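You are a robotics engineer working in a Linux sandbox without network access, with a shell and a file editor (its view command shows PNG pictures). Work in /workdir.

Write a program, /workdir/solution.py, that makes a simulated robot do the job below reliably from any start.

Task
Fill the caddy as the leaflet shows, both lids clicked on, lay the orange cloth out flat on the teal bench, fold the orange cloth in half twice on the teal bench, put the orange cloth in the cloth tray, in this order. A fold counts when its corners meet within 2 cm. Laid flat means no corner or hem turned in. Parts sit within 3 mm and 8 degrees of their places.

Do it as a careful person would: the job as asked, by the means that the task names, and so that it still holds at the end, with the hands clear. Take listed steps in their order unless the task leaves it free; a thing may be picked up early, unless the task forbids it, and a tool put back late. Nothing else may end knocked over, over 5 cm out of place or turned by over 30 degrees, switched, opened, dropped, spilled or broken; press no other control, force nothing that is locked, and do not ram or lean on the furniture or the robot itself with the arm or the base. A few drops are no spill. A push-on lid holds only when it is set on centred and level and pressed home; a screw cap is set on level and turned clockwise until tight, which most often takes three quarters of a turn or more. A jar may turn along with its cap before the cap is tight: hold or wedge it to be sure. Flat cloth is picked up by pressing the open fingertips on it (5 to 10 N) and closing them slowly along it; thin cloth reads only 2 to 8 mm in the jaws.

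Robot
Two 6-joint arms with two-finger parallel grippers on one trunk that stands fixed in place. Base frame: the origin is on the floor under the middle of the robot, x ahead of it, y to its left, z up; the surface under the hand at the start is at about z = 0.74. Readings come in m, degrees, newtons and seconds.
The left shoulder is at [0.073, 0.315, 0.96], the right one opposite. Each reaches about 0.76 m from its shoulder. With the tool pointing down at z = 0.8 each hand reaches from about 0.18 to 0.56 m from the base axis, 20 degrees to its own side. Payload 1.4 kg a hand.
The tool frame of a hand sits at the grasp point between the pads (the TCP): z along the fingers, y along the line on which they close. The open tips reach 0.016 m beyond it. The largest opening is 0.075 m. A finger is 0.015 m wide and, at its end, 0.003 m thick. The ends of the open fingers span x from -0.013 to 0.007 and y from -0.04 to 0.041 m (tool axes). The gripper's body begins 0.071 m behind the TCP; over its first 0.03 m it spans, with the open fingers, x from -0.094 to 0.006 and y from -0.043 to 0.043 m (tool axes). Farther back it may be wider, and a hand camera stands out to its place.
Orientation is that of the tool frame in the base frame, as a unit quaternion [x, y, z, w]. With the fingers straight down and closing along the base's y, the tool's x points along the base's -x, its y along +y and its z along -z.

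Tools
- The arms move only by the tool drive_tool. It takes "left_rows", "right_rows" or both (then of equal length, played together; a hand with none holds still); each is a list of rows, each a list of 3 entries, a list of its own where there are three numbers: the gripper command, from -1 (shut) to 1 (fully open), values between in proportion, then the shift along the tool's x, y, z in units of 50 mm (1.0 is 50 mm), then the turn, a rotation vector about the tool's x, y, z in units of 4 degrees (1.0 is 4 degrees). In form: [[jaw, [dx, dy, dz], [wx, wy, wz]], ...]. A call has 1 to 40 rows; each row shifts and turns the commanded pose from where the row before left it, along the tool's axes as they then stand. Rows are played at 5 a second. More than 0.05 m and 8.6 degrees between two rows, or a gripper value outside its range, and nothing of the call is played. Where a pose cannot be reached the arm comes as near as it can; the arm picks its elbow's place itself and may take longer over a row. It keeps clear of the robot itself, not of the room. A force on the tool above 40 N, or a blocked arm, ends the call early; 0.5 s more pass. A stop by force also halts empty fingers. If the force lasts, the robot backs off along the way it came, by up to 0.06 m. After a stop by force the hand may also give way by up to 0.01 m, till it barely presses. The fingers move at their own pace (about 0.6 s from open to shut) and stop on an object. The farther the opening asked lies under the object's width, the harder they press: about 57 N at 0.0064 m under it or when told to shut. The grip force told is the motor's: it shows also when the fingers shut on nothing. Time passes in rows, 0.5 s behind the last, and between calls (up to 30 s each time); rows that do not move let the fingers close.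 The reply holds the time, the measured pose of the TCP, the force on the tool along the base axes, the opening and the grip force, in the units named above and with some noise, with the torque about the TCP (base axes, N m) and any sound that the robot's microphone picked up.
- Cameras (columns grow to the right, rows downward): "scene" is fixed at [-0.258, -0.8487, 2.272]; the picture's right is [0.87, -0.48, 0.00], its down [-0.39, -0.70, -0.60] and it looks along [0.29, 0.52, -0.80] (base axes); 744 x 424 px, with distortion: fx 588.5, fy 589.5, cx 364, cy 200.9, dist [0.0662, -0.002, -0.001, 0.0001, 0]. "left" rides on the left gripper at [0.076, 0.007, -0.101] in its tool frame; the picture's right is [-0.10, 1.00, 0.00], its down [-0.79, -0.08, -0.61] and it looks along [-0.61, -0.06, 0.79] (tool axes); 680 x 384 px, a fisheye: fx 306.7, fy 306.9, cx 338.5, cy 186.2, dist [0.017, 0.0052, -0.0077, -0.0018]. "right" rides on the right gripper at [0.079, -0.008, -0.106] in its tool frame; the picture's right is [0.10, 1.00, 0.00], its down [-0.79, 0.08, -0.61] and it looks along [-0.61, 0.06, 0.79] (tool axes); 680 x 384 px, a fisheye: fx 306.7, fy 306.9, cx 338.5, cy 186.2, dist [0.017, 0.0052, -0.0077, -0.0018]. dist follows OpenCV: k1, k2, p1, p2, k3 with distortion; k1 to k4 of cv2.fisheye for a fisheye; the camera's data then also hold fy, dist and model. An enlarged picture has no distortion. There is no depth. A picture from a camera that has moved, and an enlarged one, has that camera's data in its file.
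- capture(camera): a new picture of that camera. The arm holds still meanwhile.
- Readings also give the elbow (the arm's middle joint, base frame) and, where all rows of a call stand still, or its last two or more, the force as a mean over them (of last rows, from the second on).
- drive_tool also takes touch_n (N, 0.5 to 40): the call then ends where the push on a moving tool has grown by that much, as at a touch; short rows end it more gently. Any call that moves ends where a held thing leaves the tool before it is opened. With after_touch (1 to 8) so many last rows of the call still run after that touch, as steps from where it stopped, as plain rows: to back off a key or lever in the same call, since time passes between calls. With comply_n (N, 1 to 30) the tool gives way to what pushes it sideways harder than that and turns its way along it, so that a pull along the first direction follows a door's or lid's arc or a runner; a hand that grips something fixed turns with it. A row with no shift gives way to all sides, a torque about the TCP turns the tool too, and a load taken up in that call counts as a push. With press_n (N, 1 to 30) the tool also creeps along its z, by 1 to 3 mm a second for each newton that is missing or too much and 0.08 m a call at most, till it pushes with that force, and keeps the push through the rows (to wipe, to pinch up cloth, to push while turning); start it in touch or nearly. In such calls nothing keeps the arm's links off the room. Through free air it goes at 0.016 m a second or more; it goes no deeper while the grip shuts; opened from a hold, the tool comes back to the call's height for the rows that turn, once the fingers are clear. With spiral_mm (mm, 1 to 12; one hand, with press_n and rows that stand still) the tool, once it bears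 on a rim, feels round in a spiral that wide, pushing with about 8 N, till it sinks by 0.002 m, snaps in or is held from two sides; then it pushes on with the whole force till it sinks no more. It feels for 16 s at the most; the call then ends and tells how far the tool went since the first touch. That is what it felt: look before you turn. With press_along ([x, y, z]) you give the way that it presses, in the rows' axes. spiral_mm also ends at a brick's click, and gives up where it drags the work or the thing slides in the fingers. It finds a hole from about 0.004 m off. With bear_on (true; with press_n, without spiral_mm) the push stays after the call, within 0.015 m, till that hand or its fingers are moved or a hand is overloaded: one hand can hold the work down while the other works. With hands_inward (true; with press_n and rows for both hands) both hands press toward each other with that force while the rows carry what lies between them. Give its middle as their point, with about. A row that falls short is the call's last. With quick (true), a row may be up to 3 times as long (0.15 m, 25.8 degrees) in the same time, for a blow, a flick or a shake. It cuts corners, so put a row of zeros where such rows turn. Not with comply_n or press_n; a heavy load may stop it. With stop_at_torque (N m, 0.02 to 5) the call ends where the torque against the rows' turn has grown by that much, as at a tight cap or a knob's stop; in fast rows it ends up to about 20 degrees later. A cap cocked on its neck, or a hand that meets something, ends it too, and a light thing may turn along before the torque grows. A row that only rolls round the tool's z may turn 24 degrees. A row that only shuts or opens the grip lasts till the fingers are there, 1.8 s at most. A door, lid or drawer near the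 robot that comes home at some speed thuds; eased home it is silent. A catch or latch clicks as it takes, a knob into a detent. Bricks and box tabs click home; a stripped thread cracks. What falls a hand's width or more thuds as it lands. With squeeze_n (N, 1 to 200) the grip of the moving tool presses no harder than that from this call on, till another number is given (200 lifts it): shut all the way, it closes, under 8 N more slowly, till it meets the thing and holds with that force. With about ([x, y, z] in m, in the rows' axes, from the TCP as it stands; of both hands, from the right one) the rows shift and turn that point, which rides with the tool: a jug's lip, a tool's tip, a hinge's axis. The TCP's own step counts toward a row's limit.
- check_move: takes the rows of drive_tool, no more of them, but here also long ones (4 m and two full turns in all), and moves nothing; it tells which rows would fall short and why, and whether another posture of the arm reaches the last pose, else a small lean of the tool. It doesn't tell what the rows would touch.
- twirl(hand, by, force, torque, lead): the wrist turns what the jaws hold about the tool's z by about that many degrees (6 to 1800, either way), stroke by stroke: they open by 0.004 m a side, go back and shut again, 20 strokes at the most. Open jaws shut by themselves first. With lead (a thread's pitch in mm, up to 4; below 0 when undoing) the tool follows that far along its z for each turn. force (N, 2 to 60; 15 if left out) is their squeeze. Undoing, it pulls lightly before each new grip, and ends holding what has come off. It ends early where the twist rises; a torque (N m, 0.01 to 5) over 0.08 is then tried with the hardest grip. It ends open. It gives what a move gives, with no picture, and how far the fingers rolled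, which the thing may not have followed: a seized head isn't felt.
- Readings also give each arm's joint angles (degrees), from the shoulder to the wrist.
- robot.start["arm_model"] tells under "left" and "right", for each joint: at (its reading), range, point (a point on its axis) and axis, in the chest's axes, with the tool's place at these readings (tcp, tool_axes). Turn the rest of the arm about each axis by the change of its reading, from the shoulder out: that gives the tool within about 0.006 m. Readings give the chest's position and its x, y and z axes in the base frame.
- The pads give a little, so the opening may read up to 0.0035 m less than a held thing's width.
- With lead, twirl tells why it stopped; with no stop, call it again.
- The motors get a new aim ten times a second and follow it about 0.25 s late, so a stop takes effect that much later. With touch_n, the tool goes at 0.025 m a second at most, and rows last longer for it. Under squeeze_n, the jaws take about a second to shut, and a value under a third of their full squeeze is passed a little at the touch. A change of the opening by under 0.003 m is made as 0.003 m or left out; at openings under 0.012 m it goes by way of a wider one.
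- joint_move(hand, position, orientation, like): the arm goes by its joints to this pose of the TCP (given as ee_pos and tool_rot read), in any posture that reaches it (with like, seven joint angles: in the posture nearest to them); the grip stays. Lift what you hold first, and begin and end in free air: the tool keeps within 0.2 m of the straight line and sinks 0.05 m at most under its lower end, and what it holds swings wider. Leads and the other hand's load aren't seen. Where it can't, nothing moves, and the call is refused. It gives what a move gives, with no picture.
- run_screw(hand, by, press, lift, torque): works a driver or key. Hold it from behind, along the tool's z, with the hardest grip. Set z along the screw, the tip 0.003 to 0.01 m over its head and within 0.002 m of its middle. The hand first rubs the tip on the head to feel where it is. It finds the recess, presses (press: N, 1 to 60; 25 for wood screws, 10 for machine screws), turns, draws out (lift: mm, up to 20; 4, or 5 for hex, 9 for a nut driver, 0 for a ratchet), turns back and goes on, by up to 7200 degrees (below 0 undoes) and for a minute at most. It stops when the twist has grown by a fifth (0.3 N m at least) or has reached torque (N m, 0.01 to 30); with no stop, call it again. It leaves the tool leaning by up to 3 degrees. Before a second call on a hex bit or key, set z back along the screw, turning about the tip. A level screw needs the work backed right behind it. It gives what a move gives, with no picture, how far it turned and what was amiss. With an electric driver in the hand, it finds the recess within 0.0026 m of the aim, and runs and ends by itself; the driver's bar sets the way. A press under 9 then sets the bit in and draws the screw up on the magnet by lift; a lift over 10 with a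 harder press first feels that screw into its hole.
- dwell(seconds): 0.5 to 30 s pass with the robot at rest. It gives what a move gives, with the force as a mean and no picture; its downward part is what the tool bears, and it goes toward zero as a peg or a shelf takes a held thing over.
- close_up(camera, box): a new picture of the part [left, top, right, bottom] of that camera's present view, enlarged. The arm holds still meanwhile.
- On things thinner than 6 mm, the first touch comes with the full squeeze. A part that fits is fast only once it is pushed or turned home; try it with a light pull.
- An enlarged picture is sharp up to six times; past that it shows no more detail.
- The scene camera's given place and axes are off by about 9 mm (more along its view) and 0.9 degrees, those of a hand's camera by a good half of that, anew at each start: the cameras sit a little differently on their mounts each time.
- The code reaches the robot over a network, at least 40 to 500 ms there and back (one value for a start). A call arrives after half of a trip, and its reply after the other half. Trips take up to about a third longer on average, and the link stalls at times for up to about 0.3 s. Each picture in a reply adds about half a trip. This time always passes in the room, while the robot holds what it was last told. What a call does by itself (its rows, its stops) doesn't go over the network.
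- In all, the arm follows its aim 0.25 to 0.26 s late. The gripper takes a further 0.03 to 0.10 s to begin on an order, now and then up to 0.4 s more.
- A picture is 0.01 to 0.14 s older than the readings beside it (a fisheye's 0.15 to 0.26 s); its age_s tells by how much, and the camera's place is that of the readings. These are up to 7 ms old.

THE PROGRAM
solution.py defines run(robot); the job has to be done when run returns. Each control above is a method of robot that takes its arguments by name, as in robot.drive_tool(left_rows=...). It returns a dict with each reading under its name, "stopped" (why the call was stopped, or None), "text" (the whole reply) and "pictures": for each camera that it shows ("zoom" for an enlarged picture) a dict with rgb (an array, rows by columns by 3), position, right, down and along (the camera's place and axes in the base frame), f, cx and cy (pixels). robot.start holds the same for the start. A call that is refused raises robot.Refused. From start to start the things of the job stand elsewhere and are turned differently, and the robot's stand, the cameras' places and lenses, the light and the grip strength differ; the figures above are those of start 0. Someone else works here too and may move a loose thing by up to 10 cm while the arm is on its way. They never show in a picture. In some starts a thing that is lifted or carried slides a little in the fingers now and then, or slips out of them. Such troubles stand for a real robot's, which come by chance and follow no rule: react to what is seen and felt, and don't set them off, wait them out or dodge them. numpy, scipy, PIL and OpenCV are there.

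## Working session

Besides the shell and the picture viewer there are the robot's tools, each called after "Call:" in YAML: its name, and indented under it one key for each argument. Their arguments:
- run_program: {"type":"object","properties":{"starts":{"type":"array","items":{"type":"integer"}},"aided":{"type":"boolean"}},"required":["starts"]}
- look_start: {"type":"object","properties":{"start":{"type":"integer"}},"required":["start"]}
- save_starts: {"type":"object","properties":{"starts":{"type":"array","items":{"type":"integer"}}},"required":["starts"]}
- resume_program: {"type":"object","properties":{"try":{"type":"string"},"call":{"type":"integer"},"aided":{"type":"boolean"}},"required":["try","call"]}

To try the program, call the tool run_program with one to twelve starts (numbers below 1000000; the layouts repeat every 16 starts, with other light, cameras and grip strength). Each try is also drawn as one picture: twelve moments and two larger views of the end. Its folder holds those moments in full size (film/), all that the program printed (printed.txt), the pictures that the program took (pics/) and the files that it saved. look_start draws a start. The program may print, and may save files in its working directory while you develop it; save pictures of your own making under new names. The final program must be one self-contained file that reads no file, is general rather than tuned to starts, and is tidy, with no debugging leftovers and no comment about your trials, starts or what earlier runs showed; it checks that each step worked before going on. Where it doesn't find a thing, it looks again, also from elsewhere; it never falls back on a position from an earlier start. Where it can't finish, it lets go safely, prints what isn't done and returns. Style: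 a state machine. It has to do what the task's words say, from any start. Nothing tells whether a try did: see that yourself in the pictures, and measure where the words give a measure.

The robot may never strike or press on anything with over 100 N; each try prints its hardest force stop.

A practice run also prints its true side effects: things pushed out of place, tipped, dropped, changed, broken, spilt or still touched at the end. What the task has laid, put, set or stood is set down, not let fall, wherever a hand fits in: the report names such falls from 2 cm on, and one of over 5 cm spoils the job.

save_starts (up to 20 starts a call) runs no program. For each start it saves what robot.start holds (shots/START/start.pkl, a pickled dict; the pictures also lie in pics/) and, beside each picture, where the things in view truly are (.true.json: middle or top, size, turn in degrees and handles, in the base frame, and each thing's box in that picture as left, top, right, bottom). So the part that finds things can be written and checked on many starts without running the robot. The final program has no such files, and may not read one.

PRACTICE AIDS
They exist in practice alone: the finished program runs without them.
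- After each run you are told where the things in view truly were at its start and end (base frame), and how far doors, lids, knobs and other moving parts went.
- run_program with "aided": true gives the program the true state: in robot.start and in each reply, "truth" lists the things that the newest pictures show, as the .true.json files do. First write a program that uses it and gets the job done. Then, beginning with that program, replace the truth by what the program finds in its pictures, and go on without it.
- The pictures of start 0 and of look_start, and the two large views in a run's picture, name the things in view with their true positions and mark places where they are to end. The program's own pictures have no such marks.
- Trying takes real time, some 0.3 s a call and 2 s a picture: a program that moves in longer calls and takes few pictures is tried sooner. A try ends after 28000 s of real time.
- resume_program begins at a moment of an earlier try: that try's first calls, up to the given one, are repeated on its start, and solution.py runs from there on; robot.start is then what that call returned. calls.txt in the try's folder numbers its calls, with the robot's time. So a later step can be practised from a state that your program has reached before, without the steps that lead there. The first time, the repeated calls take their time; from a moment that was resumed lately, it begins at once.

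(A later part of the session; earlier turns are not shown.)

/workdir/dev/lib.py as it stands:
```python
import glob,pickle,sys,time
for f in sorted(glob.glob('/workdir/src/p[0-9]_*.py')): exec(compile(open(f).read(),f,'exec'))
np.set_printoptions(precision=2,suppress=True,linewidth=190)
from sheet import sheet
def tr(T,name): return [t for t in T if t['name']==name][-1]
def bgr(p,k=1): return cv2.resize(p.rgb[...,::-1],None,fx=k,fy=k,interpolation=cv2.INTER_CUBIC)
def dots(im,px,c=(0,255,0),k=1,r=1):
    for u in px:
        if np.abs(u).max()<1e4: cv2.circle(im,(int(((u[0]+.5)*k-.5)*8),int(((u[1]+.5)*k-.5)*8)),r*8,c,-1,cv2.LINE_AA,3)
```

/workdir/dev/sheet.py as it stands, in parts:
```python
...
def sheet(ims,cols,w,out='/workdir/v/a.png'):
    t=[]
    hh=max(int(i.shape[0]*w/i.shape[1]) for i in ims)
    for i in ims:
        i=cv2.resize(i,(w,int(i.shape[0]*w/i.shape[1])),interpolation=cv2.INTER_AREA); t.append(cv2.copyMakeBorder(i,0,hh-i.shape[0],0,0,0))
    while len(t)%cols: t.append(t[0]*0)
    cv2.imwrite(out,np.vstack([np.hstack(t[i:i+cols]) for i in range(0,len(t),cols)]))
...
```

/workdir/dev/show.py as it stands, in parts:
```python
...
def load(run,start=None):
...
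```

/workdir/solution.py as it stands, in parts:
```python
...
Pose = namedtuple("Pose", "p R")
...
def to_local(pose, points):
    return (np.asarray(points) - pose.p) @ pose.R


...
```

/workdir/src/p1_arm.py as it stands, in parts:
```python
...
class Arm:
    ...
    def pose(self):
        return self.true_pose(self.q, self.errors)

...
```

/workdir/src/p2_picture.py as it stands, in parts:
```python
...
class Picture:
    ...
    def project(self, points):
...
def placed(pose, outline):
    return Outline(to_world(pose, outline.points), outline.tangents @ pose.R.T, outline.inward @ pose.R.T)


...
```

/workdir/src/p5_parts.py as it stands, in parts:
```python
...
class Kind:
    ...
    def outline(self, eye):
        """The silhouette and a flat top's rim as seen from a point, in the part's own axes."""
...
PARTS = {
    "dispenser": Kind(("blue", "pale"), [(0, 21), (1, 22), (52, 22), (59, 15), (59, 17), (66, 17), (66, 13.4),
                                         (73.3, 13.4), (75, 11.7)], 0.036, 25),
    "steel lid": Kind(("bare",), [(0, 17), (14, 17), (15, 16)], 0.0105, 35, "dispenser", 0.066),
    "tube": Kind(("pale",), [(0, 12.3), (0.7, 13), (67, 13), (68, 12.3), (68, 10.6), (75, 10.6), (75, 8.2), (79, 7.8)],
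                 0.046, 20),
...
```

Call:
run_program:
  starts: [0,1,2,3,5,7,9,10,11,13]
  aided: true

```text
start 0: the program ran to its end; ended at 424 s after 247 calls; force stops 0; side effects: none; picture: runs/070_start0/film.png
truly, at the start (base frame, m): blue pump dispenser middle [0.301, 0.291, 0.777], turned 115.0 degrees; white swab tube middle [0.367, 0.352, 0.779], turned 116.0 degrees; yellow cleaner dropper middle [0.385, 0.423, 0.785], turned -160.0 degrees; red dust blower middle [0.371, 0.285, 0.79], turned 88.0 degrees; steel dispenser lid middle [0.235, 0.328, 0.747], turned -95.0 degrees; green tube lid middle [0.36, 0.19, 0.747], turned -172.0 degrees; orange cloth middle [0.378, -0.047, 0.756], its own corners [[0.403, -0.012, 0.741], [0.451, -0.062, 0.741], [0.28, -0.117, 0.741], [0.263, 0.033, 0.743]], 31% lying open; teal bench top [0.49, 0.1, 0.74], turned -90.0 degrees; cloth tray top [0.385, -0.3, 0.744], turned -90.0 degrees; cleaning caddy middle [0.485, 0.36, 0.753], turned -90.0 degrees; cloth tray middle [0.385, -0.3, 0.752], turned -90.0 degrees
truly, at the end (base frame, m): blue pump dispenser middle [0.489, 0.425, 0.782], turned 89.0 degrees; white swab tube middle [0.49, 0.376, 0.784], turned -15.0 degrees; yellow cleaner dropper middle [0.489, 0.336, 0.79], turned 115.0 degrees; red dust blower middle [0.497, 0.276, 0.804], turned 23.0 degrees; steel dispenser lid middle [0.489, 0.425, 0.821], turned 163.0 degrees; green tube lid middle [0.49, 0.376, 0.825], turned 146.0 degrees; orange cloth middle [0.378, -0.047, 0.756], its own corners [[0.403, -0.012, 0.741], [0.451, -0.062, 0.741], [0.28, -0.117, 0.741], [0.263, 0.033, 0.743]], 31% lying open; teal bench top [0.49, 0.1, 0.74], turned -90.0 degrees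; cloth tray top [0.385, -0.3, 0.744], turned -90.0 degrees; cleaning caddy middle [0.485, 0.36, 0.753], turned -90.0 degrees; leaflet middle [0.657, 0.419, 0.873], turned -84.0 degrees; cloth tray middle [0.385, -0.3, 0.752], turned -90.0 degrees

start 1: the program ran to its end; ended at 168 s after 103 calls; force stops 0; side effects: cc lid is still touched; picture: runs/070_start1/film.png
truly, at the start (base frame, m): blue pump dispenser middle [0.416, 0.452, 0.777], turned 177.0 degrees; white swab tube middle [0.296, 0.358, 0.779], turned -49.0 degrees; yellow cleaner dropper middle [0.304, 0.156, 0.785], turned 48.0 degrees; red dust blower middle [0.551, 0.014, 0.79], turned 11.0 degrees; steel dispenser lid middle [0.439, 0.17, 0.747], turned -7.0 degrees; green tube lid middle [0.417, 0.09, 0.747], turned 67.0 degrees; orange cloth middle [0.488, -0.067, 0.758], its own corners [[0.516, -0.044, 0.741], [0.54, -0.117, 0.741], [0.363, -0.075, 0.741], [0.423, 0.065, 0.742]], 31% lying open; teal bench top [0.54, 0.0, 0.74], turned -90.0 degrees; cloth tray top [0.435, -0.4, 0.744], turned -90.0 degrees; cleaning caddy middle [0.535, 0.26, 0.753], turned -90.0 degrees
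truly, at the end (base frame, m): blue pump dispenser middle [0.539, 0.325, 0.782], turned 122.0 degrees; white swab tube middle [0.296, 0.358, 0.779], turned -49.0 degrees; yellow cleaner dropper middle [0.304, 0.156, 0.785], turned 48.0 degrees; red dust blower middle [0.551, 0.014, 0.79], turned 11.0 degrees; steel dispenser lid middle [0.541, 0.322, 0.826], turned -18.0 degrees; green tube lid middle [0.417, 0.09, 0.747], turned 67.0 degrees; orange cloth middle [0.488, -0.067, 0.758], its own corners [[0.516, -0.044, 0.741], [0.54, -0.117, 0.741], [0.363, -0.075, 0.741], [0.423, 0.065, 0.742]], 31% lying open; teal bench top [0.54, 0.0, 0.74], turned -90.0 degrees; cloth tray top [0.435, -0.4, 0.744], turned -90.0 degrees; cleaning caddy middle [0.535, 0.26, 0.753], turned -90.0 degrees; leaflet middle [0.719, 0.352, 0.873], turned -90.0 degrees; cloth tray middle [0.435, -0.4, 0.752], turned -90.0 degrees
EXC Trouble('the steel lid did not go in')

start 2: the program ran to its end; ended at 389 s after 252 calls; force stops 0; side effects: none; picture: runs/070_start2/film.png
truly, at the start (base frame, m): blue pump dispenser middle [0.413, 0.322, 0.777], turned -68.0 degrees; white swab tube middle [0.389, 0.248, 0.779], turned -22.0 degrees; yellow cleaner dropper middle [0.452, 0.469, 0.785], turned -152.0 degrees; red dust blower middle [0.48, 0.157, 0.79], turned -32.0 degrees; steel dispenser lid middle [0.352, 0.42, 0.747], turned -159.0 degrees; green tube lid middle [0.309, 0.345, 0.747], turned 142.0 degrees; orange cloth middle [0.433, -0.058, 0.758], its own corners [[0.456, -0.034, 0.741], [0.484, -0.102, 0.741], [0.317, -0.062, 0.741], [0.383, 0.083, 0.742]], 31% lying open; teal bench top [0.54, 0.05, 0.74], turned -90.0 degrees; cloth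 tray top [0.435, -0.35, 0.744], turned -90.0 degrees; cleaning caddy middle [0.535, 0.31, 0.753], turned -90.0 degrees; cloth tray middle [0.435, -0.35, 0.752], turned -90.0 degrees; leaflet middle [0.71, 0.327, 0.873], turned -91.0 degrees
truly, at the end (base frame, m): blue pump dispenser middle [0.538, 0.375, 0.782], turned -112.0 degrees; white swab tube middle [0.54, 0.326, 0.784], turned -72.0 degrees; yellow cleaner dropper middle [0.539, 0.287, 0.79], turned 107.0 degrees; red dust blower middle [0.549, 0.224, 0.804], turned -83.0 degrees; steel dispenser lid middle [0.538, 0.375, 0.821], turned 146.0 degrees; green tube lid middle [0.54, 0.326, 0.825], turned 56.0 degrees; orange cloth middle [0.433, -0.058, 0.758], its own corners [[0.456, -0.034, 0.741], [0.484, -0.102, 0.741], [0.317, -0.062, 0.741], [0.383, 0.083, 0.742]], 31% lying open; teal bench top [0.54, 0.05, 0.74], turned -90.0 degrees; cloth tray top [0.435, -0.35, 0.744], turned -90.0 degrees; cleaning caddy middle [0.535, 0.31, 0.753], turned -90.0 degrees; leaflet middle [0.71, 0.327, 0.873], turned -91.0 degrees; cloth tray middle [0.435, -0.35, 0.752], turned -90.0 degrees

start 3: the program ran to its end; ended at 131 s after 77 calls; force stops 0; side effects: none; picture: runs/070_start3/film.png
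truly, at the start (base frame, m): blue pump dispenser middle [0.459, 0.192, 0.777], turned -39.0 degrees; white swab tube middle [0.457, 0.419, 0.779], turned -93.0 degrees; yellow cleaner dropper middle [0.38, 0.205, 0.785], turned 100.0 degrees; red dust blower middle [0.35, 0.496, 0.79], turned -162.0 degrees; steel dispenser lid middle [0.316, 0.15, 0.747], turned -175.0 degrees; green tube lid middle [0.361, 0.384, 0.747], turned -82.0 degrees; orange cloth middle [0.509, 0.019, 0.757], its own corners [[0.547, 0.072, 0.741], [0.597, 0.004, 0.74], [0.432, -0.038, 0.741], [0.386, 0.119, 0.743]], 33% lying open; teal bench top [0.54, 0.1, 0.74], turned -90.0 degrees; cloth tray top [0.435, -0.3, 0.744], turned -90.0 degrees; cleaning caddy middle [0.535, 0.36, 0.753], turned -90.0 degrees; cloth tray middle [0.435, -0.3, 0.752], turned -90.0 degrees
truly, at the end (base frame, m): blue pump dispenser middle [0.538, 0.425, 0.782], turned -53.0 degrees; white swab tube middle [0.457, 0.419, 0.779], turned -93.0 degrees; yellow cleaner dropper middle [0.38, 0.205, 0.785], turned 100.0 degrees; red dust blower middle [0.35, 0.496, 0.79], turned -162.0 degrees; steel dispenser lid middle [0.316, 0.15, 0.747], turned -175.0 degrees; green tube lid middle [0.361, 0.384, 0.747], turned -82.0 degrees; orange cloth middle [0.509, 0.019, 0.757], its own corners [[0.547, 0.072, 0.741], [0.597, 0.004, 0.74], [0.432, -0.038, 0.741], [0.386, 0.119, 0.743]], 33% lying open; teal bench top [0.54, 0.1, 0.74], turned -90.0 degrees; cloth tray top [0.435, -0.3, 0.744], turned -90.0 degrees; cleaning caddy middle [0.535, 0.36, 0.753], turned -90.0 degrees; cloth tray middle [0.435, -0.3, 0.752], turned -90.0 degrees
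EXC Trouble('the steel lid is not where it was')

start 5: the program ran to its end; ended at 97 s after 47 calls; force stops 0; side effects: none; picture: runs/070_start5/film.png
truly, at the start (base frame, m): blue pump dispenser middle [0.544, 0.119, 0.777], turned 45.0 degrees; white swab tube middle [0.347, 0.195, 0.779], turned -102.0 degrees; yellow cleaner dropper middle [0.405, 0.437, 0.785], turned 56.0 degrees; red dust blower middle [0.414, 0.531, 0.79], turned 111.0 degrees; steel dispenser lid middle [0.29, 0.25, 0.747], turned 168.0 degrees; green tube lid middle [0.53, 0.195, 0.747], turned -175.0 degrees; orange cloth middle [0.479, -0.048, 0.754], its own corners [[0.51, -0.014, 0.741], [0.559, -0.058, 0.74], [0.375, -0.083, 0.741], [0.394, 0.066, 0.741]], 35% lying open; teal bench top [0.54, 0.1, 0.74], turned -90.0 degrees; cloth tray top [0.435, -0.3, 0.744], turned -90.0 degrees; cleaning caddy middle [0.535, 0.36, 0.753], turned -90.0 degrees; cloth tray middle [0.435, -0.3, 0.752], turned -90.0 degrees
truly, at the end (base frame, m): blue pump dispenser middle [0.47, 0.161, 0.777], turned 37.0 degrees; white swab tube middle [0.347, 0.195, 0.779], turned -102.0 degrees; yellow cleaner dropper middle [0.405, 0.437, 0.785], turned 56.0 degrees; red dust blower middle [0.414, 0.531, 0.79], turned 111.0 degrees; green tube lid middle [0.53, 0.195, 0.747], turned -175.0 degrees; orange cloth middle [0.479, -0.048, 0.754], its own corners [[0.51, -0.014, 0.741], [0.559, -0.058, 0.74], [0.375, -0.083, 0.741], [0.394, 0.066, 0.741]], 35% lying open; teal bench top [0.54, 0.1, 0.74], turned -90.0 degrees; cloth tray top [0.435, -0.3, 0.744], turned -90.0 degrees; cleaning caddy middle [0.535, 0.36, 0.753], turned -90.0 degrees; cloth tray middle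 [0.435, -0.3, 0.752], turned -90.0 degrees; leaflet middle [0.705, 0.437, 0.873], turned -84.0 degrees
EXC Trouble('the dispenser is not where it was')

start 7: the program ran to its end; ended at 193 s after 104 calls; force stops 0; side effects: cc lid is still touched; picture: runs/070_start7/film.png
truly, at the start (base frame, m): blue pump dispenser middle [0.286, 0.225, 0.777], turned -29.0 degrees; white swab tube middle [0.463, 0.388, 0.779], turned 82.0 degrees; yellow cleaner dropper middle [0.316, 0.483, 0.785], turned -133.0 degrees; red dust blower middle [0.408, 0.314, 0.79], turned -13.0 degrees; steel dispenser lid middle [0.52, 0.656, 0.747], turned 60.0 degrees; green tube lid middle [0.48, 0.232, 0.747], turned 158.0 degrees; orange cloth middle [0.464, 0.045, 0.755], its own corners [[0.491, 0.09, 0.741], [0.543, 0.033, 0.741], [0.398, -0.021, 0.741], [0.34, 0.099, 0.741]], 34% lying open; teal bench top [0.54, 0.2, 0.74], turned -90.0 degrees; cloth tray top [0.435, -0.2, 0.744], turned -90.0 degrees; cloth tray middle [0.435, -0.2, 0.752], turned -90.0 degrees
truly, at the end (base frame, m): blue pump dispenser middle [0.538, 0.524, 0.782], turned 11.0 degrees; white swab tube middle [0.463, 0.388, 0.779], turned 82.0 degrees; red dust blower middle [0.408, 0.314, 0.79], turned -13.0 degrees; steel dispenser lid middle [0.542, 0.527, 0.827], turned 1.0 degrees; green tube lid middle [0.48, 0.232, 0.747], turned 158.0 degrees; orange cloth middle [0.464, 0.045, 0.755], its own corners [[0.491, 0.09, 0.741], [0.543, 0.033, 0.741], [0.398, -0.021, 0.741], [0.34, 0.099, 0.741]], 34% lying open; teal bench top [0.54, 0.2, 0.74], turned -90.0 degrees; cloth tray top [0.435, -0.2, 0.744], turned -90.0 degrees; cleaning caddy middle [0.535, 0.46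, 0.753], turned -90.0 degrees; leaflet middle [0.697, 0.604, 0.873], turned -88.0 degrees; cloth tray middle [0.435, -0.2, 0.752], turned -90.0 degrees
EXC Trouble('the steel lid did not go in')

start 9: the program ran to its end; ended at 452 s after 252 calls; force stops 0; side effects: none; picture: runs/070_start9/film.png
truly, at the start (base frame, m): blue pump dispenser middle [0.419, 0.514, 0.777], turned 38.0 degrees; white swab tube middle [0.364, 0.417, 0.779], turned 110.0 degrees; yellow cleaner dropper middle [0.381, 0.652, 0.785], turned 176.0 degrees; red dust blower middle [0.457, 0.261, 0.79], turned 120.0 degrees; steel dispenser lid middle [0.513, 0.63, 0.747], turned -21.0 degrees; green tube lid middle [0.442, 0.333, 0.747], turned -107.0 degrees; orange cloth middle [0.478, 0.11, 0.759], its own corners [[0.499, 0.149, 0.741], [0.555, 0.091, 0.74], [0.4, 0.015, 0.741], [0.365, 0.199, 0.742]], 30% lying open; teal bench top [0.54, 0.2, 0.74], turned -90.0 degrees; cloth tray top [0.435, -0.2, 0.744], turned -90.0 degrees; cloth tray middle [0.435, -0.2, 0.752], turned -90.0 degrees; cleaning caddy middle [0.535, 0.46, 0.753], turned -90.0 degrees
truly, at the end (base frame, m): blue pump dispenser middle [0.538, 0.524, 0.782], turned -8.0 degrees; white swab tube middle [0.54, 0.476, 0.784], turned -1.0 degrees; yellow cleaner dropper middle [0.539, 0.435, 0.79], turned 62.0 degrees; red dust blower middle [0.538, 0.391, 0.795], turned 54.0 degrees; steel dispenser lid middle [0.538, 0.524, 0.821], turned -56.0 degrees; green tube lid middle [0.54, 0.476, 0.825], turned -86.0 degrees; orange cloth middle [0.478, 0.11, 0.759], its own corners [[0.499, 0.149, 0.741], [0.555, 0.091, 0.74], [0.4, 0.015, 0.741], [0.365, 0.199, 0.742]], 30%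 lying open; teal bench top [0.54, 0.2, 0.74], turned -90.0 degrees; cloth tray top [0.435, -0.2, 0.744], turned -90.0 degrees; cleaning caddy middle [0.535, 0.46, 0.753], turned -90.0 degrees; leaflet middle [0.706, 0.485, 0.873], turned -86.0 degrees; cloth tray middle [0.435, -0.2, 0.752], turned -90.0 degrees

start 10: the program ran to its end; ended at 419 s after 247 calls; force stops 0; side effects: none; picture: runs/070_start10/film.png
truly, at the start (base frame, m): blue pump dispenser middle [0.429, 0.368, 0.777], turned 2.0 degrees; white swab tube middle [0.282, 0.086, 0.779], turned -37.0 degrees; yellow cleaner dropper middle [0.544, 0.446, 0.785], turned -54.0 degrees; red dust blower middle [0.478, 0.061, 0.79], turned -172.0 degrees; steel dispenser lid middle [0.312, 0.393, 0.747], turned 20.0 degrees; green tube lid middle [0.397, 0.09, 0.747], turned -76.0 degrees; orange cloth middle [0.515, -0.117, 0.756], its own corners [[0.534, -0.076, 0.741], [0.592, -0.135, 0.74], [0.421, -0.195, 0.741], [0.396, -0.031, 0.742]], 30% lying open; teal bench top [0.54, 0.0, 0.74], turned -90.0 degrees; cloth tray top [0.435, -0.4, 0.744], turned -90.0 degrees; cleaning caddy middle [0.535, 0.26, 0.753], turned -90.0 degrees; leaflet middle [0.727, 0.286, 0.873], turned -89.0 degrees; cloth tray middle [0.435, -0.4, 0.752], turned -90.0 degrees
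truly, at the end (base frame, m): blue pump dispenser middle [0.539, 0.325, 0.782], turned -38.0 degrees; white swab tube middle [0.54, 0.276, 0.784], turned -73.0 degrees; yellow cleaner dropper middle [0.529, 0.242, 0.801], turned -162.0 degrees; red dust blower middle [0.522, 0.208, 0.802], turned 155.0 degrees; steel dispenser lid middle [0.539, 0.325, 0.821], turned -30.0 degrees; green tube lid middle [0.54, 0.276, 0.825], turned -121.0 degrees; orange cloth middle [0.515, -0.117, 0.756], its own corners [[0.534, -0.076, 0.741], [0.592, -0.135, 0.74], [0.421, -0.195, 0.741], [0.396, -0.031, 0.742]], 30% lying open; teal bench top [0.54, 0.0, 0.74], turned -90.0 degrees; cloth tray top [0.435, -0.4, 0.744], turned -90.0 degrees; cleaning caddy middle [0.535, 0.26, 0.753], turned -90.0 degrees; leaflet middle [0.727, 0.286, 0.873], turned -89.0 degrees; cloth tray middle [0.435, -0.4, 0.752], turned -90.0 degrees

start 11: the program ran to its end; ended at 150 s after 82 calls; force stops 0; side effects: none; picture: runs/070_start11/film.png
truly, at the start (base frame, m): blue pump dispenser middle [0.545, 0.06, 0.777], turned -75.0 degrees; white swab tube middle [0.31, 0.456, 0.779], turned 114.0 degrees; yellow cleaner dropper middle [0.439, 0.453, 0.785], turned -34.0 degrees; red dust blower middle [0.353, 0.261, 0.79], turned 157.0 degrees; steel dispenser lid middle [0.6, 0.155, 0.747], turned -128.0 degrees; green tube lid middle [0.42, 0.24, 0.747], turned -173.0 degrees; orange cloth middle [0.456, -0.045, 0.758], its own corners [[0.481, -0.027, 0.743], [0.493, -0.098, 0.741], [0.345, -0.031, 0.741], [0.421, 0.104, 0.742]], 32% lying open; teal bench top [0.54, 0.05, 0.74], turned -90.0 degrees; cloth tray top [0.435, -0.35, 0.744], turned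 -90.0 degrees; cleaning caddy middle [0.535, 0.31, 0.753], turned -90.0 degrees; cloth tray middle [0.435, -0.35, 0.752], turned -90.0 degrees; leaflet middle [0.707, 0.424, 0.873], turned -87.0 degrees
truly, at the end (base frame, m): blue pump dispenser middle [0.538, 0.374, 0.782], turned -80.0 degrees; red dust blower middle [0.353, 0.261, 0.79], turned 157.0 degrees; steel dispenser lid middle [0.6, 0.155, 0.747], turned -128.0 degrees; green tube lid middle [0.42, 0.24, 0.747], turned -173.0 degrees; orange cloth middle [0.456, -0.045, 0.758], its own corners [[0.481, -0.027, 0.743], [0.493, -0.098, 0.741], [0.345, -0.031, 0.741], [0.421, 0.104, 0.742]], 32% lying open; teal bench top [0.54, 0.05, 0.74], turned -90.0 degrees; cloth tray top [0.435, -0.35, 0.744], turned -90.0 degrees; cleaning caddy middle [0.535, 0.31, 0.753], turned -90.0 degrees; leaflet middle [0.707, 0.424, 0.873], turned -87.0 degrees; cloth tray middle [0.435, -0.35, 0.752], turned -90.0 degrees
EXC Trouble('the steel lid is not where it was')

start 13: the program ran to its end; ended at 144 s after 77 calls; force stops 0; side effects: none; picture: runs/070_start13/film.png
truly, at the start (base frame, m): blue pump dispenser middle [0.263, 0.338, 0.777], turned -93.0 degrees; white swab tube middle [0.331, 0.197, 0.779], turned 113.0 degrees; yellow cleaner dropper middle [0.427, 0.521, 0.785], turned 60.0 degrees; red dust blower middle [0.327, 0.395, 0.79], turned 13.0 degrees; steel dispenser lid middle [0.269, 0.251, 0.747], turned 61.0 degrees; green tube lid middle [0.214, 0.118, 0.747], turned -151.0 degrees; orange cloth middle [0.417, 0.025, 0.759], its own corners [[0.458, 0.048, 0.741], [0.475, -0.031, 0.741], [0.311, 0.048, 0.741], [0.368, 0.17, 0.742]], 31% lying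 open; teal bench top [0.44, 0.1, 0.74], turned -90.0 degrees; cloth tray top [0.335, -0.3, 0.744], turned -90.0 degrees; cleaning caddy middle [0.435, 0.36, 0.753], turned -90.0 degrees; cloth tray middle [0.335, -0.3, 0.752], turned -90.0 degrees; leaflet middle [0.605, 0.484, 0.873], turned -91.0 degrees
truly, at the end (base frame, m): blue pump dispenser middle [0.439, 0.425, 0.782], turned -173.0 degrees; white swab tube middle [0.331, 0.197, 0.779], turned 113.0 degrees; red dust blower middle [0.327, 0.395, 0.79], turned 13.0 degrees; steel dispenser lid middle [0.269, 0.251, 0.747], turned 61.0 degrees; green tube lid middle [0.214, 0.118, 0.747], turned -151.0 degrees; orange cloth middle [0.417, 0.025, 0.759], its own corners [[0.458, 0.048, 0.741], [0.475, -0.031, 0.741], [0.311, 0.048, 0.741], [0.368, 0.17, 0.742]], 31% lying open; teal bench top [0.44, 0.1, 0.74], turned -90.0 degrees; cloth tray top [0.335, -0.3, 0.744], turned -90.0 degrees; cleaning caddy middle [0.435, 0.36, 0.753], turned -90.0 degrees; cloth tray middle [0.335, -0.3, 0.752], turned -90.0 degrees; leaflet middle [0.605, 0.484, 0.873], turned -91.0 degrees
EXC Trouble('the steel lid is not where it was')
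```

```bash
cd /workdir/runs; cut -c1-130 070_start0/say.txt; for s in 1 7; do echo == $s; tail -n 10 070_start$s/say.txt | cut -c1-130; done; for s in 0 1 2 3 5 7 9 10 11 13; do echo $s $(grep ' det' 070_start$s/say.txt | cut -c5-); done
```

```text
checkpoint 30  t=64
 det blower [0, 0, 0]
 det dropper [0, 0, 1]
 det tube [1, 0, -1]
 det dispenser [0, 0, 1]
 det green lid [0, 0, 1]
 det steel lid [0, 0, 2]
checkpoint 38 survey t=0
   fit 41 dispenser 0.90 moved [3.3, 0.4, -0.1] [-0.4, -0.2] true [-3, 0, 1] []
   fit 44 dispenser 0.80 moved [-1.5, -1.1, 1.0] [-0.2, -0.1] true [-1, 1, 0] []
dispenser taken 50 -5/8 w42.8 f22 hold [6.4, 0.0, 45.9]
 carried 53 -30/8
   fit 54 dispenser 0.94 moved [0.8, 0.2, 0.9] [-0.4, -1.9] true [0, 0, -1] True
   fit 60 dispenser 0.93 moved [-0.4, -0.4, -0.0] [-0.0, 0.2] true [0, 0, -1] True
   push 68 [-0.0, -1.0, -0.7] [-0.1, 0.1] F [-0.0, -0.0, 6.0] None None
 in 69 [0.6, 0.5, -0.0]
 open 75
   fit 72 dispenser 0.85 moved [-0.5, 1.1, -1.7] [0.2, 0.6] true [1, 0, 1] True
checkpoint 72 dispenser t=0
   fit 76 steel lid 0.71 moved [0.5, 2.4, 1.3] [-0.2, 0.1] true [-1, -2, 1] []
   fit 79 steel lid 0.69 moved [1.6, -0.5, 1.5] [-0.1, -0.0] true [-2, -1, -1] []
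steel lid taken 85 70/8 w33.0 f33 hold [-0.3, 0.0, 19.5]
 carried 87 -29/8
   fit 88 steel lid 0.80 moved [-0.3, -0.4, -0.3] [-0.0, -4.7] true [0, 1, 1] True
   fit 88 dispenser 0.76 moved [-0.1, 1.0, -0.3] [-0.4, -0.2] true [1, 0, -1] True
   fit 94 steel lid 0.76 moved [0.9, -0.1, -0.9] [-0.1, -0.7] true [0, 1, 1] True
   fit 94 dispenser 0.75 moved [0.0, 1.0, -0.5] [-0.2, -0.1] true [1, 0, -1] True
   push 102 [-0.3, -0.5, -3.1] [-0.2, 0.1] F [-1.0, -1.0, 12.0] None None
   push 103 [-1.0, -0.3, -3.2] [-0.2, 0.2] F [1.0, 0.0, 22.0] None None
   push 104 [-3.5, -1.7, -10.3] [-0.3, 1.1] F [1.0, 0.0, 30.0] None None
 in 105 [0.7, -1.1, -5.8]
 open 68
   fit 108 steel lid 0.63 moved [-1.4, -0.2, 2.9] [-2.8, -1.6] true [2, 0, -1] True
checkpoint 108 steel lid t=0
   fit 112 tube 0.95 moved [2.9, 1.8, -1.6] [-0.3, -0.3] true [-2, -1, 1] []
   fit 115 tube 0.92 moved [-1.4, 0.8, 0.9] [-0.4, -0.0] true [-1, -2, 0] []
tube taken 121 55/8 w25.2 f16 hold [3.8, 0.0, 55.1]
 carried 124 -80/7
   fit 125 tube 0.98 moved [-0.8, -1.0, 0.9] [-0.2, -0.3] true [0, 2, 0] False
   fit 131 tube 0.94 moved [-0.4, 0.0, 0.4] [0.2, -0.5] true [1, -2, -2] False
   push 139 [-0.2, -0.5, -1.2] [-0.1, 0.1] F [-0.0, -1.0, 8.0] None None
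 in 140 [0.3, 0.8, -0.1]
 open 60
   fit 143 tube 0.87 moved [0.7, -0.1, 1.8] [-0.6, -0.1] true [1, 0, -3] True
checkpoint 143 tube t=0
   fit 147 green lid 0.73 moved [-0.9, -0.1, 1.8] [0.1, -0.0] true [1, 1, -1] []
   fit 150 green lid 0.72 moved [1.1, -0.7, 0.6] [-0.0, -0.0] true [0, 1, -1] []
green lid taken 156 -20/12 w26.0 f33 hold [1.8, 0.0, 20.1]
 carried 158 -65/12
   fit 159 green lid 0.88 moved [-0.9, -0.5, 1.1] [0.1, -0.3] true [1, -1, -1] True
   fit 159 tube 0.91 moved [0.8, -0.0, 0.4] [-0.0, 0.0] true [1, 0, -1] True
   fit 165 green lid 0.82 moved [0.5, 0.1, -0.3] [-0.0, -0.2] true [1, -1, 0] True
   fit 165 tube 0.91 moved [0.2, 0.2, 0.1] [-0.2, 0.4] true [1, -1, -1] True
   push 173 [-0.9, -0.1, -2.7] [-0.1, 0.2] F [0.0, 1.0, 13.0] None None
   push 174 [-2.4, -0.0, -2.9] [-0.0, 0.4] F [1.0, 0.0, 26.0] None None
   push 175 [-2.1, -0.2, -8.4] [-0.2, 0.5] F [2.0, 0.0, 32.0] None None
 in 176 [-0.1, 0.6, -0.9]
 open 61
   fit 179 green lid 0.78 moved [-0.4, 0.2, 3.8] [0.3, -1.1] true [1, -1, -1] True
checkpoint 179 green lid t=0
   fit 183 dropper 1.00 moved [2.8, 3.2, -1.8] [0.3, -0.2] true [-3, -3, 3] []
   fit 186 dropper 0.93 moved [-1.7, -0.5, 1.6] [0.1, 0.1] true [-1, -2, 1] []
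dropper taken 192 20/8 w29.1 f11 hold [8.7, 0.0, 47.3]
 carried 195 -65/8
   fit 196 dropper 0.93 moved [-0.5, -0.9, 1.8] [-0.7, -1.6] true [0, 1, -1] False
   fit 202 dropper 0.96 moved [-0.0, -0.0, 0.1] [0.1, -0.1] true [0, -3, -2] False
   push 210 [-0.0, 0.0, -1.1] [-0.1, -0.0] F [2.0, -0.0, 7.0] None None
 in 211 [0.3, 0.3, -0.4]
 open 64
   fit 214 dropper 0.96 moved [0.3, -0.6, -3.3] [0.7, 0.2] true [0, 0, 2] True
checkpoint 214 dropper t=0
   fit 217 blower 0.85 moved [2.3, -0.3, -0.9] [0.0, 0.2] true [-2, 1, 1] []
   fit 220 blower 0.81 moved [-1.1, -0.1, 1.6] [-0.1, 0.6] true [-1, 1, 0] []
blower taken 226 0/8 w37.2 f6 hold [9.2, 0.0, 48.7]
 carried 228 -64/8
   fit 229 blower 0.66 moved [2.5, -0.1, -3.0] [0.7, 3.5] true [-1, 3, 4] False
   fit 235 blower 0.73 moved [0.8, -0.2, -1.3] [-0.1, 2.1] true [-1, 5, 3] False
   push 243 [4.8, -7.4, -6.5] [-1.3, -1.1] F [0.0, -3.0, 6.0] None None
 in 244 [11.5, -18.3, 2.3]
 open 75
   fit 247 blower 0.21 moved [-0.4, -0.9, -0.6] [-0.6, -0.3] true [9, -16, 5] False
checkpoint 247 blower t=0
== 1
checkpoint 73 dispenser t=0
   fit 77 steel lid 0.55 moved [0.5, -0.3, -0.4] [-0.0, 0.1] true [0, 0, 2] []
   fit 80 steel lid 0.61 moved [-0.9, 0.3, 0.9] [-0.1, 0.1] true [1, 0, 1] []
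steel lid taken 86 -20/11 w32.9 f32 hold [-0.2, 0.0, 19.1]
 carried 89 -30/12
   fit 90 steel lid 0.84 moved [3.3, -0.2, -0.4] [-0.1, -5.6] true [0, 0, 2] True
   fit 90 dispenser 0.73 moved [0.0, 0.8, 0.0] [0.2, 0.1] true [2, -1, -1] True
   fit 96 steel lid 0.71 moved [-4.0, 0.2, 3.6] [-0.1, 2.4] true [3, -2, -3] True
   fit 96 dispenser 0.86 moved [-0.0, 0.8, -0.5] [-0.4, -0.0] true [2, -1, -1] True
EXC Trouble('the steel lid did not go in') [('work', 1868), ('insert', 1445)]
== 7
checkpoint 74 dispenser t=0
   fit 78 steel lid 0.56 moved [-1.0, 1.6, -0.3] [-0.2, 0.2] true [0, -2, 1] []
   fit 81 steel lid 0.62 moved [0.1, 0.3, 0.1] [-0.1, 0.0] true [-1, -2, 1] []
steel lid taken 87 35/27 w32.8 f33 hold [5.4, 0.0, 20.4]
 carried 90 -25/28
   fit 91 steel lid 0.71 moved [-6.2, 0.1, 3.5] [0.2, -5.8] true [3, -3, -7] True
   fit 91 dispenser 0.72 moved [-0.5, -0.0, 0.1] [-0.1, 0.1] true [-2, 0, -1] True
   fit 97 steel lid 0.96 moved [6.7, 0.1, -5.6] [-0.3, 5.6] true [-1, 0, -2] True
   fit 97 dispenser 0.85 moved [-0.6, 0.2, -0.9] [-0.1, -0.1] true [-2, 0, 0] True
EXC Trouble('the steel lid did not go in') [('work', 1868), ('insert', 1445)]
0 blower [0, 0, 0] dropper [0, 0, 1] tube [1, 0, -1] dispenser [0, 0, 1] green lid [0, 0, 1] steel lid [0, 0, 2]
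1 blower [1, -2, -1] dropper [1, 0, 0] tube [2, 1, -2] dispenser [2, -1, 0] green lid [0, 0, 0] steel lid [0, -1, 1]
2 blower [0, -1, -1] dropper [-3, -2, 0] tube [-2, -1, 0] dispenser [-2, -1, 1] green lid [-2, -2, 2] steel lid [-3, -3, 2]
3 blower [-1, 0, 0] dropper [-1, 0, 0] tube [-1, -1, -1] dispenser [-1, 0, 0] green lid [-1, 0, 0] steel lid [-1, 0, 1]
5 blower [-2, 0, -1] dropper [-2, 0, 1] tube [0, -1, -1] dispenser [0, 0, 0] green lid [0, 0, 0] steel lid [-1, 0, 2]
7 blower [-1, -1, 0] dropper [-2, -2, 1] tube [0, 0, -1] dispenser [0, 0, 1] green lid [-1, -1, 1] steel lid [-2, 0, 1]
9 blower [-1, 0, -1] dropper [-3, -2, 2] tube [-2, 0, -1] dispenser [-2, 0, 1] green lid [-1, -1, 0] steel lid [-2, 0, 1]
10 blower [-1, -1, -1] dropper [-6, 0, 0] tube [-1, -3, -3] dispenser [-5, -1, 0] green lid [-1, -1, 0] steel lid [-5, -3, 0]
11 blower [-4, -2, 0] dropper [-7, -1, 0] tube [-7, -2, -1] dispenser [-2, 0, 0] green lid [-3, -1, 1] steel lid None
13 blower [1, 0, -1] dropper [0, 0, 0] tube [0, 0, -1] dispenser [0, 0, 1] green lid [-1, 0, 1] steel lid [0, 0, 2]
```

```bash
cd /workdir/dev; python3 - <<'E'
from show import *
LOG,calls,P=load(70,0)
print(calls[104][4]['text']); print([k for k in calls[104][4]])
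for n in list(range(99,109))+list(range(170,180)):
    r=calls[n][4]; t={t['name']:t for t in r.get('truth',[])}; t=t.get('steel dispenser lid' if n<150 else 'green tube lid',{})
    print(n,calls[n][2],len(calls[n][3].get('left_rows',[])),np.array(r.get('left_ee_pos',[0]))*1e3,r.get('left_force'),r.get('left_width'),t.get('foot_top_z'),t.get('tilt'),[l for l in r['text'].split('\n') if 'ound' in l or 'lick' in l or 'hear' in l])
import collections
print(collections.Counter(l[:80] for s in (0,2,9,10) for c in load(70,s)[1].values() for l in c[4]['text'].split('\n') if not l.startswith(('left','right','time','chest'))).most_common(12))
E
cat > fitv.py <<'E'
from show import *
# python3 fitv.py run start:call,... px
run=int(sys.argv[1]); W=int(sys.argv[3]); ims=[]; cache={}
for a in sys.argv[2].split(','):
    s,n=map(int,a.split(':')); cache[s]=cache.get(s) or load(run,s); LOG,calls,P=cache[s]; p=P[n]; k=4; im=bgr(p,k); c=[]
    for e in LOG:
        if e[0]=='fit' and e[1]==n:
            for po,col in ((e[4],(0,0,255)),):
                po=Pose(*po); px=p.project(placed(po,PARTS[e[2]].outline(to_local(po,p.pose.p))).points); dots(im,px,col,k,2); c.append(px)
    c=np.vstack(c); m=(c.min(0)+c.max(0))/2*k; h=int(np.ptp(c,axis=0).max()*k*.62)+20; im=cv2.getRectSubPix(im,(2*h,2*h),tuple(map(float,m))); im=cv2.resize(im,(W,W),interpolation=cv2.INTER_AREA); cv2.putText(im,a,(3,14),0,.5,(0,255,255),1); ims.append(im)
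sheet(ims,min(len(ims),1500//W),W)
E
grep -h "fit.*steel" ../runs/070_start{3,11,13}/say.txt; python3 fitv.py 70 0:76,0:79,0:88,0:94,1:90,1:96,7:91,7:97,3:77,11:82,13:77,0:235 370
```

```text
time_s: 187.9
left_ee_pos: [0.4844, 0.4243, 0.8171]
left_tool_rot: [0.268, 0.963, -0.016, 0.014]
left_force: [1.3, 0.2, 30.5]
left_torque: [-0.06, -0.04, 0.05]
left_width: 0.0332
left_finger_force: 34.2
left_joint angles: [-13.2, 51.7, 0.0, 66.9, 60.9, 87.6, -44.4]
left_elbow: [0.281, 0.352, 1.1231]
right_ee_pos: [0.2668, -0.3947, 1.0042]
right_tool_rot: [0.216, 0.976, -0.001, -0.032]
right_force: [0.5, -0.6, 0.7]
right_torque: [0.01, -0.06, 0.04]
right_width: 0.075
right_finger_force: 0.1
right_joint angles: [-24.2, 3.2, 0.0, 96.5, 83.9, 90.8, 0.8]
right_elbow: [0.092, -0.314, 1.2239]
left joints allow a turn about the tool's z of: [70.0, -170.0]
chest position: [-0.0006, -0.0004, 0.96]
chest axes: [[1.0, 0.0, 0.0005], [0.0, 1.0, 0.0004], [-0.0005, -0.0004, 1.0]]
['stopped', 'text', 'time_s', 'left_ee_pos', 'left_tool_rot', 'left_force', 'left_torque', 'left_width', 'left_finger_force', 'left_joint angles', 'left_elbow', 'right_ee_pos', 'right_tool_rot', 'right_force', 'right_torque', 'right_width', 'right_finger_force', 'right_joint angles', 'right_elbow', "left joints allow a turn about the tool's z of", 'chest position', 'chest axes', 'truth', 'pictures']
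99 drive_tool 2 [489.3 426.7 843.8] [0.5, -0.9, -0.4] 0.033 [0.823, 0.841] 5 []
100 drive_tool 8 [491.  427.8 839.5] [1.5, -0.3, 2.4] 0.033 [0.82, 0.838] 4 []
101 drive_tool 7 [488.8 426.5 833.8] [0.1, 0.4, 1.0] 0.033 [0.814, 0.832] 4 []
102 drive_tool 4 [488.5 426.1 830.7] [-1.0, -0.8, 12.4] 0.033 [0.813, 0.83] 4 ['heard: snap']
103 drive_tool 4 [487.6 425.9 827.5] [0.6, 0.2, 21.5] 0.033 [0.813, 0.828] 0 []
104 drive_tool 4 [484.4 424.3 817.1] [1.3, 0.2, 30.5] 0.0332 [0.813, 0.828] 0 []
105 drive_tool 5 [488.3 426.3 826.4] [-1.1, -1.0, 8.7] 0.0332 [0.813, 0.828] 0 []
106 drive_tool 1 [484.  426.  816.4] [0.6, -0.2, 0.8] 0.0682 [0.813, 0.828] 0 []
107 drive_tool 8 [478.8 424.2 838.5] [0.1, -0.3, -1.4] 0.0682 [0.813, 0.828] 0 []
108 capture 0 [0.] None None [0.813, 0.828] 0 []
170 drive_tool 2 [490.1 377.5 845.4] [2.1, 0.3, -0.8] 0.026 [0.825, 0.84] 1 []
171 drive_tool 7 [491.1 378.1 839.5] [-0.4, -1.1, 2.2] 0.026 [0.82, 0.836] 1 []
172 drive_tool 7 [490.4 378.8 837.1] [2.4, -0.6, 5.9] 0.026 [0.818, 0.833] 1 []
173 drive_tool 4 [489.6 378.7 834.4] [0.1, 1.2, 13.4] 0.026 [0.817, 0.832] 1 ['heard: snap']
174 drive_tool 4 [487.3 378.7 831.5] [1.4, 0.0, 25.5] 0.026 [0.816, 0.832] 1 []
175 drive_tool 4 [485.3 378.6 823. ] [1.7, 0.0, 32.0] 0.0264 [0.816, 0.832] 1 []
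176 drive_tool 5 [489.8 379.3 832.5] [0.8, -0.9, 10.9] 0.026 [0.817, 0.832] 1 []
177 drive_tool 1 [482.  378.1 818.2] [1.0, -0.1, 2.5] 0.061 [0.817, 0.832] 0 []
178 drive_tool 8 [480.4 377.4 854. ] [-0.2, -0.4, -2.0] 0.061 [0.817, 0.832] 0 []
179 capture 0 [0.] None None [0.817, 0.832] 0 []
[('taken', 202), ('head pan, tilt: [-1.2, 52.2]', 197), ('stops so far: 1', 184), ('stops so far: 2', 127), ('heard: snap', 8), ('stopped in row 4 (left hand): the arm was blocked; the commanded pose is now the', 3), ('stopped in row 1 (left hand): the arm was blocked (hand on something outside); t', 1), ('stopped in row 4 (left hand): the arm was blocked (hand on something outside); t', 1)]
   fit 77 steel lid 0.49 moved [-1.3, 0.6, 0.0] [-0.0, 0.1] true [1, -1, 1] []
   fit 82 steel lid 0.44 moved [0.3, -0.7, -0.5] [-0.1, -0.1] true [0, 1, 0] []
   fit 74 steel lid 0.53 moved [0.1, -2.1, 0.6] [-0.0, -0.0] true [0, 2, 1] []
   fit 77 steel lid 0.48 moved [1.1, -0.3, 0.6] [-0.1, 0.0] true [-1, 2, 0] []
```

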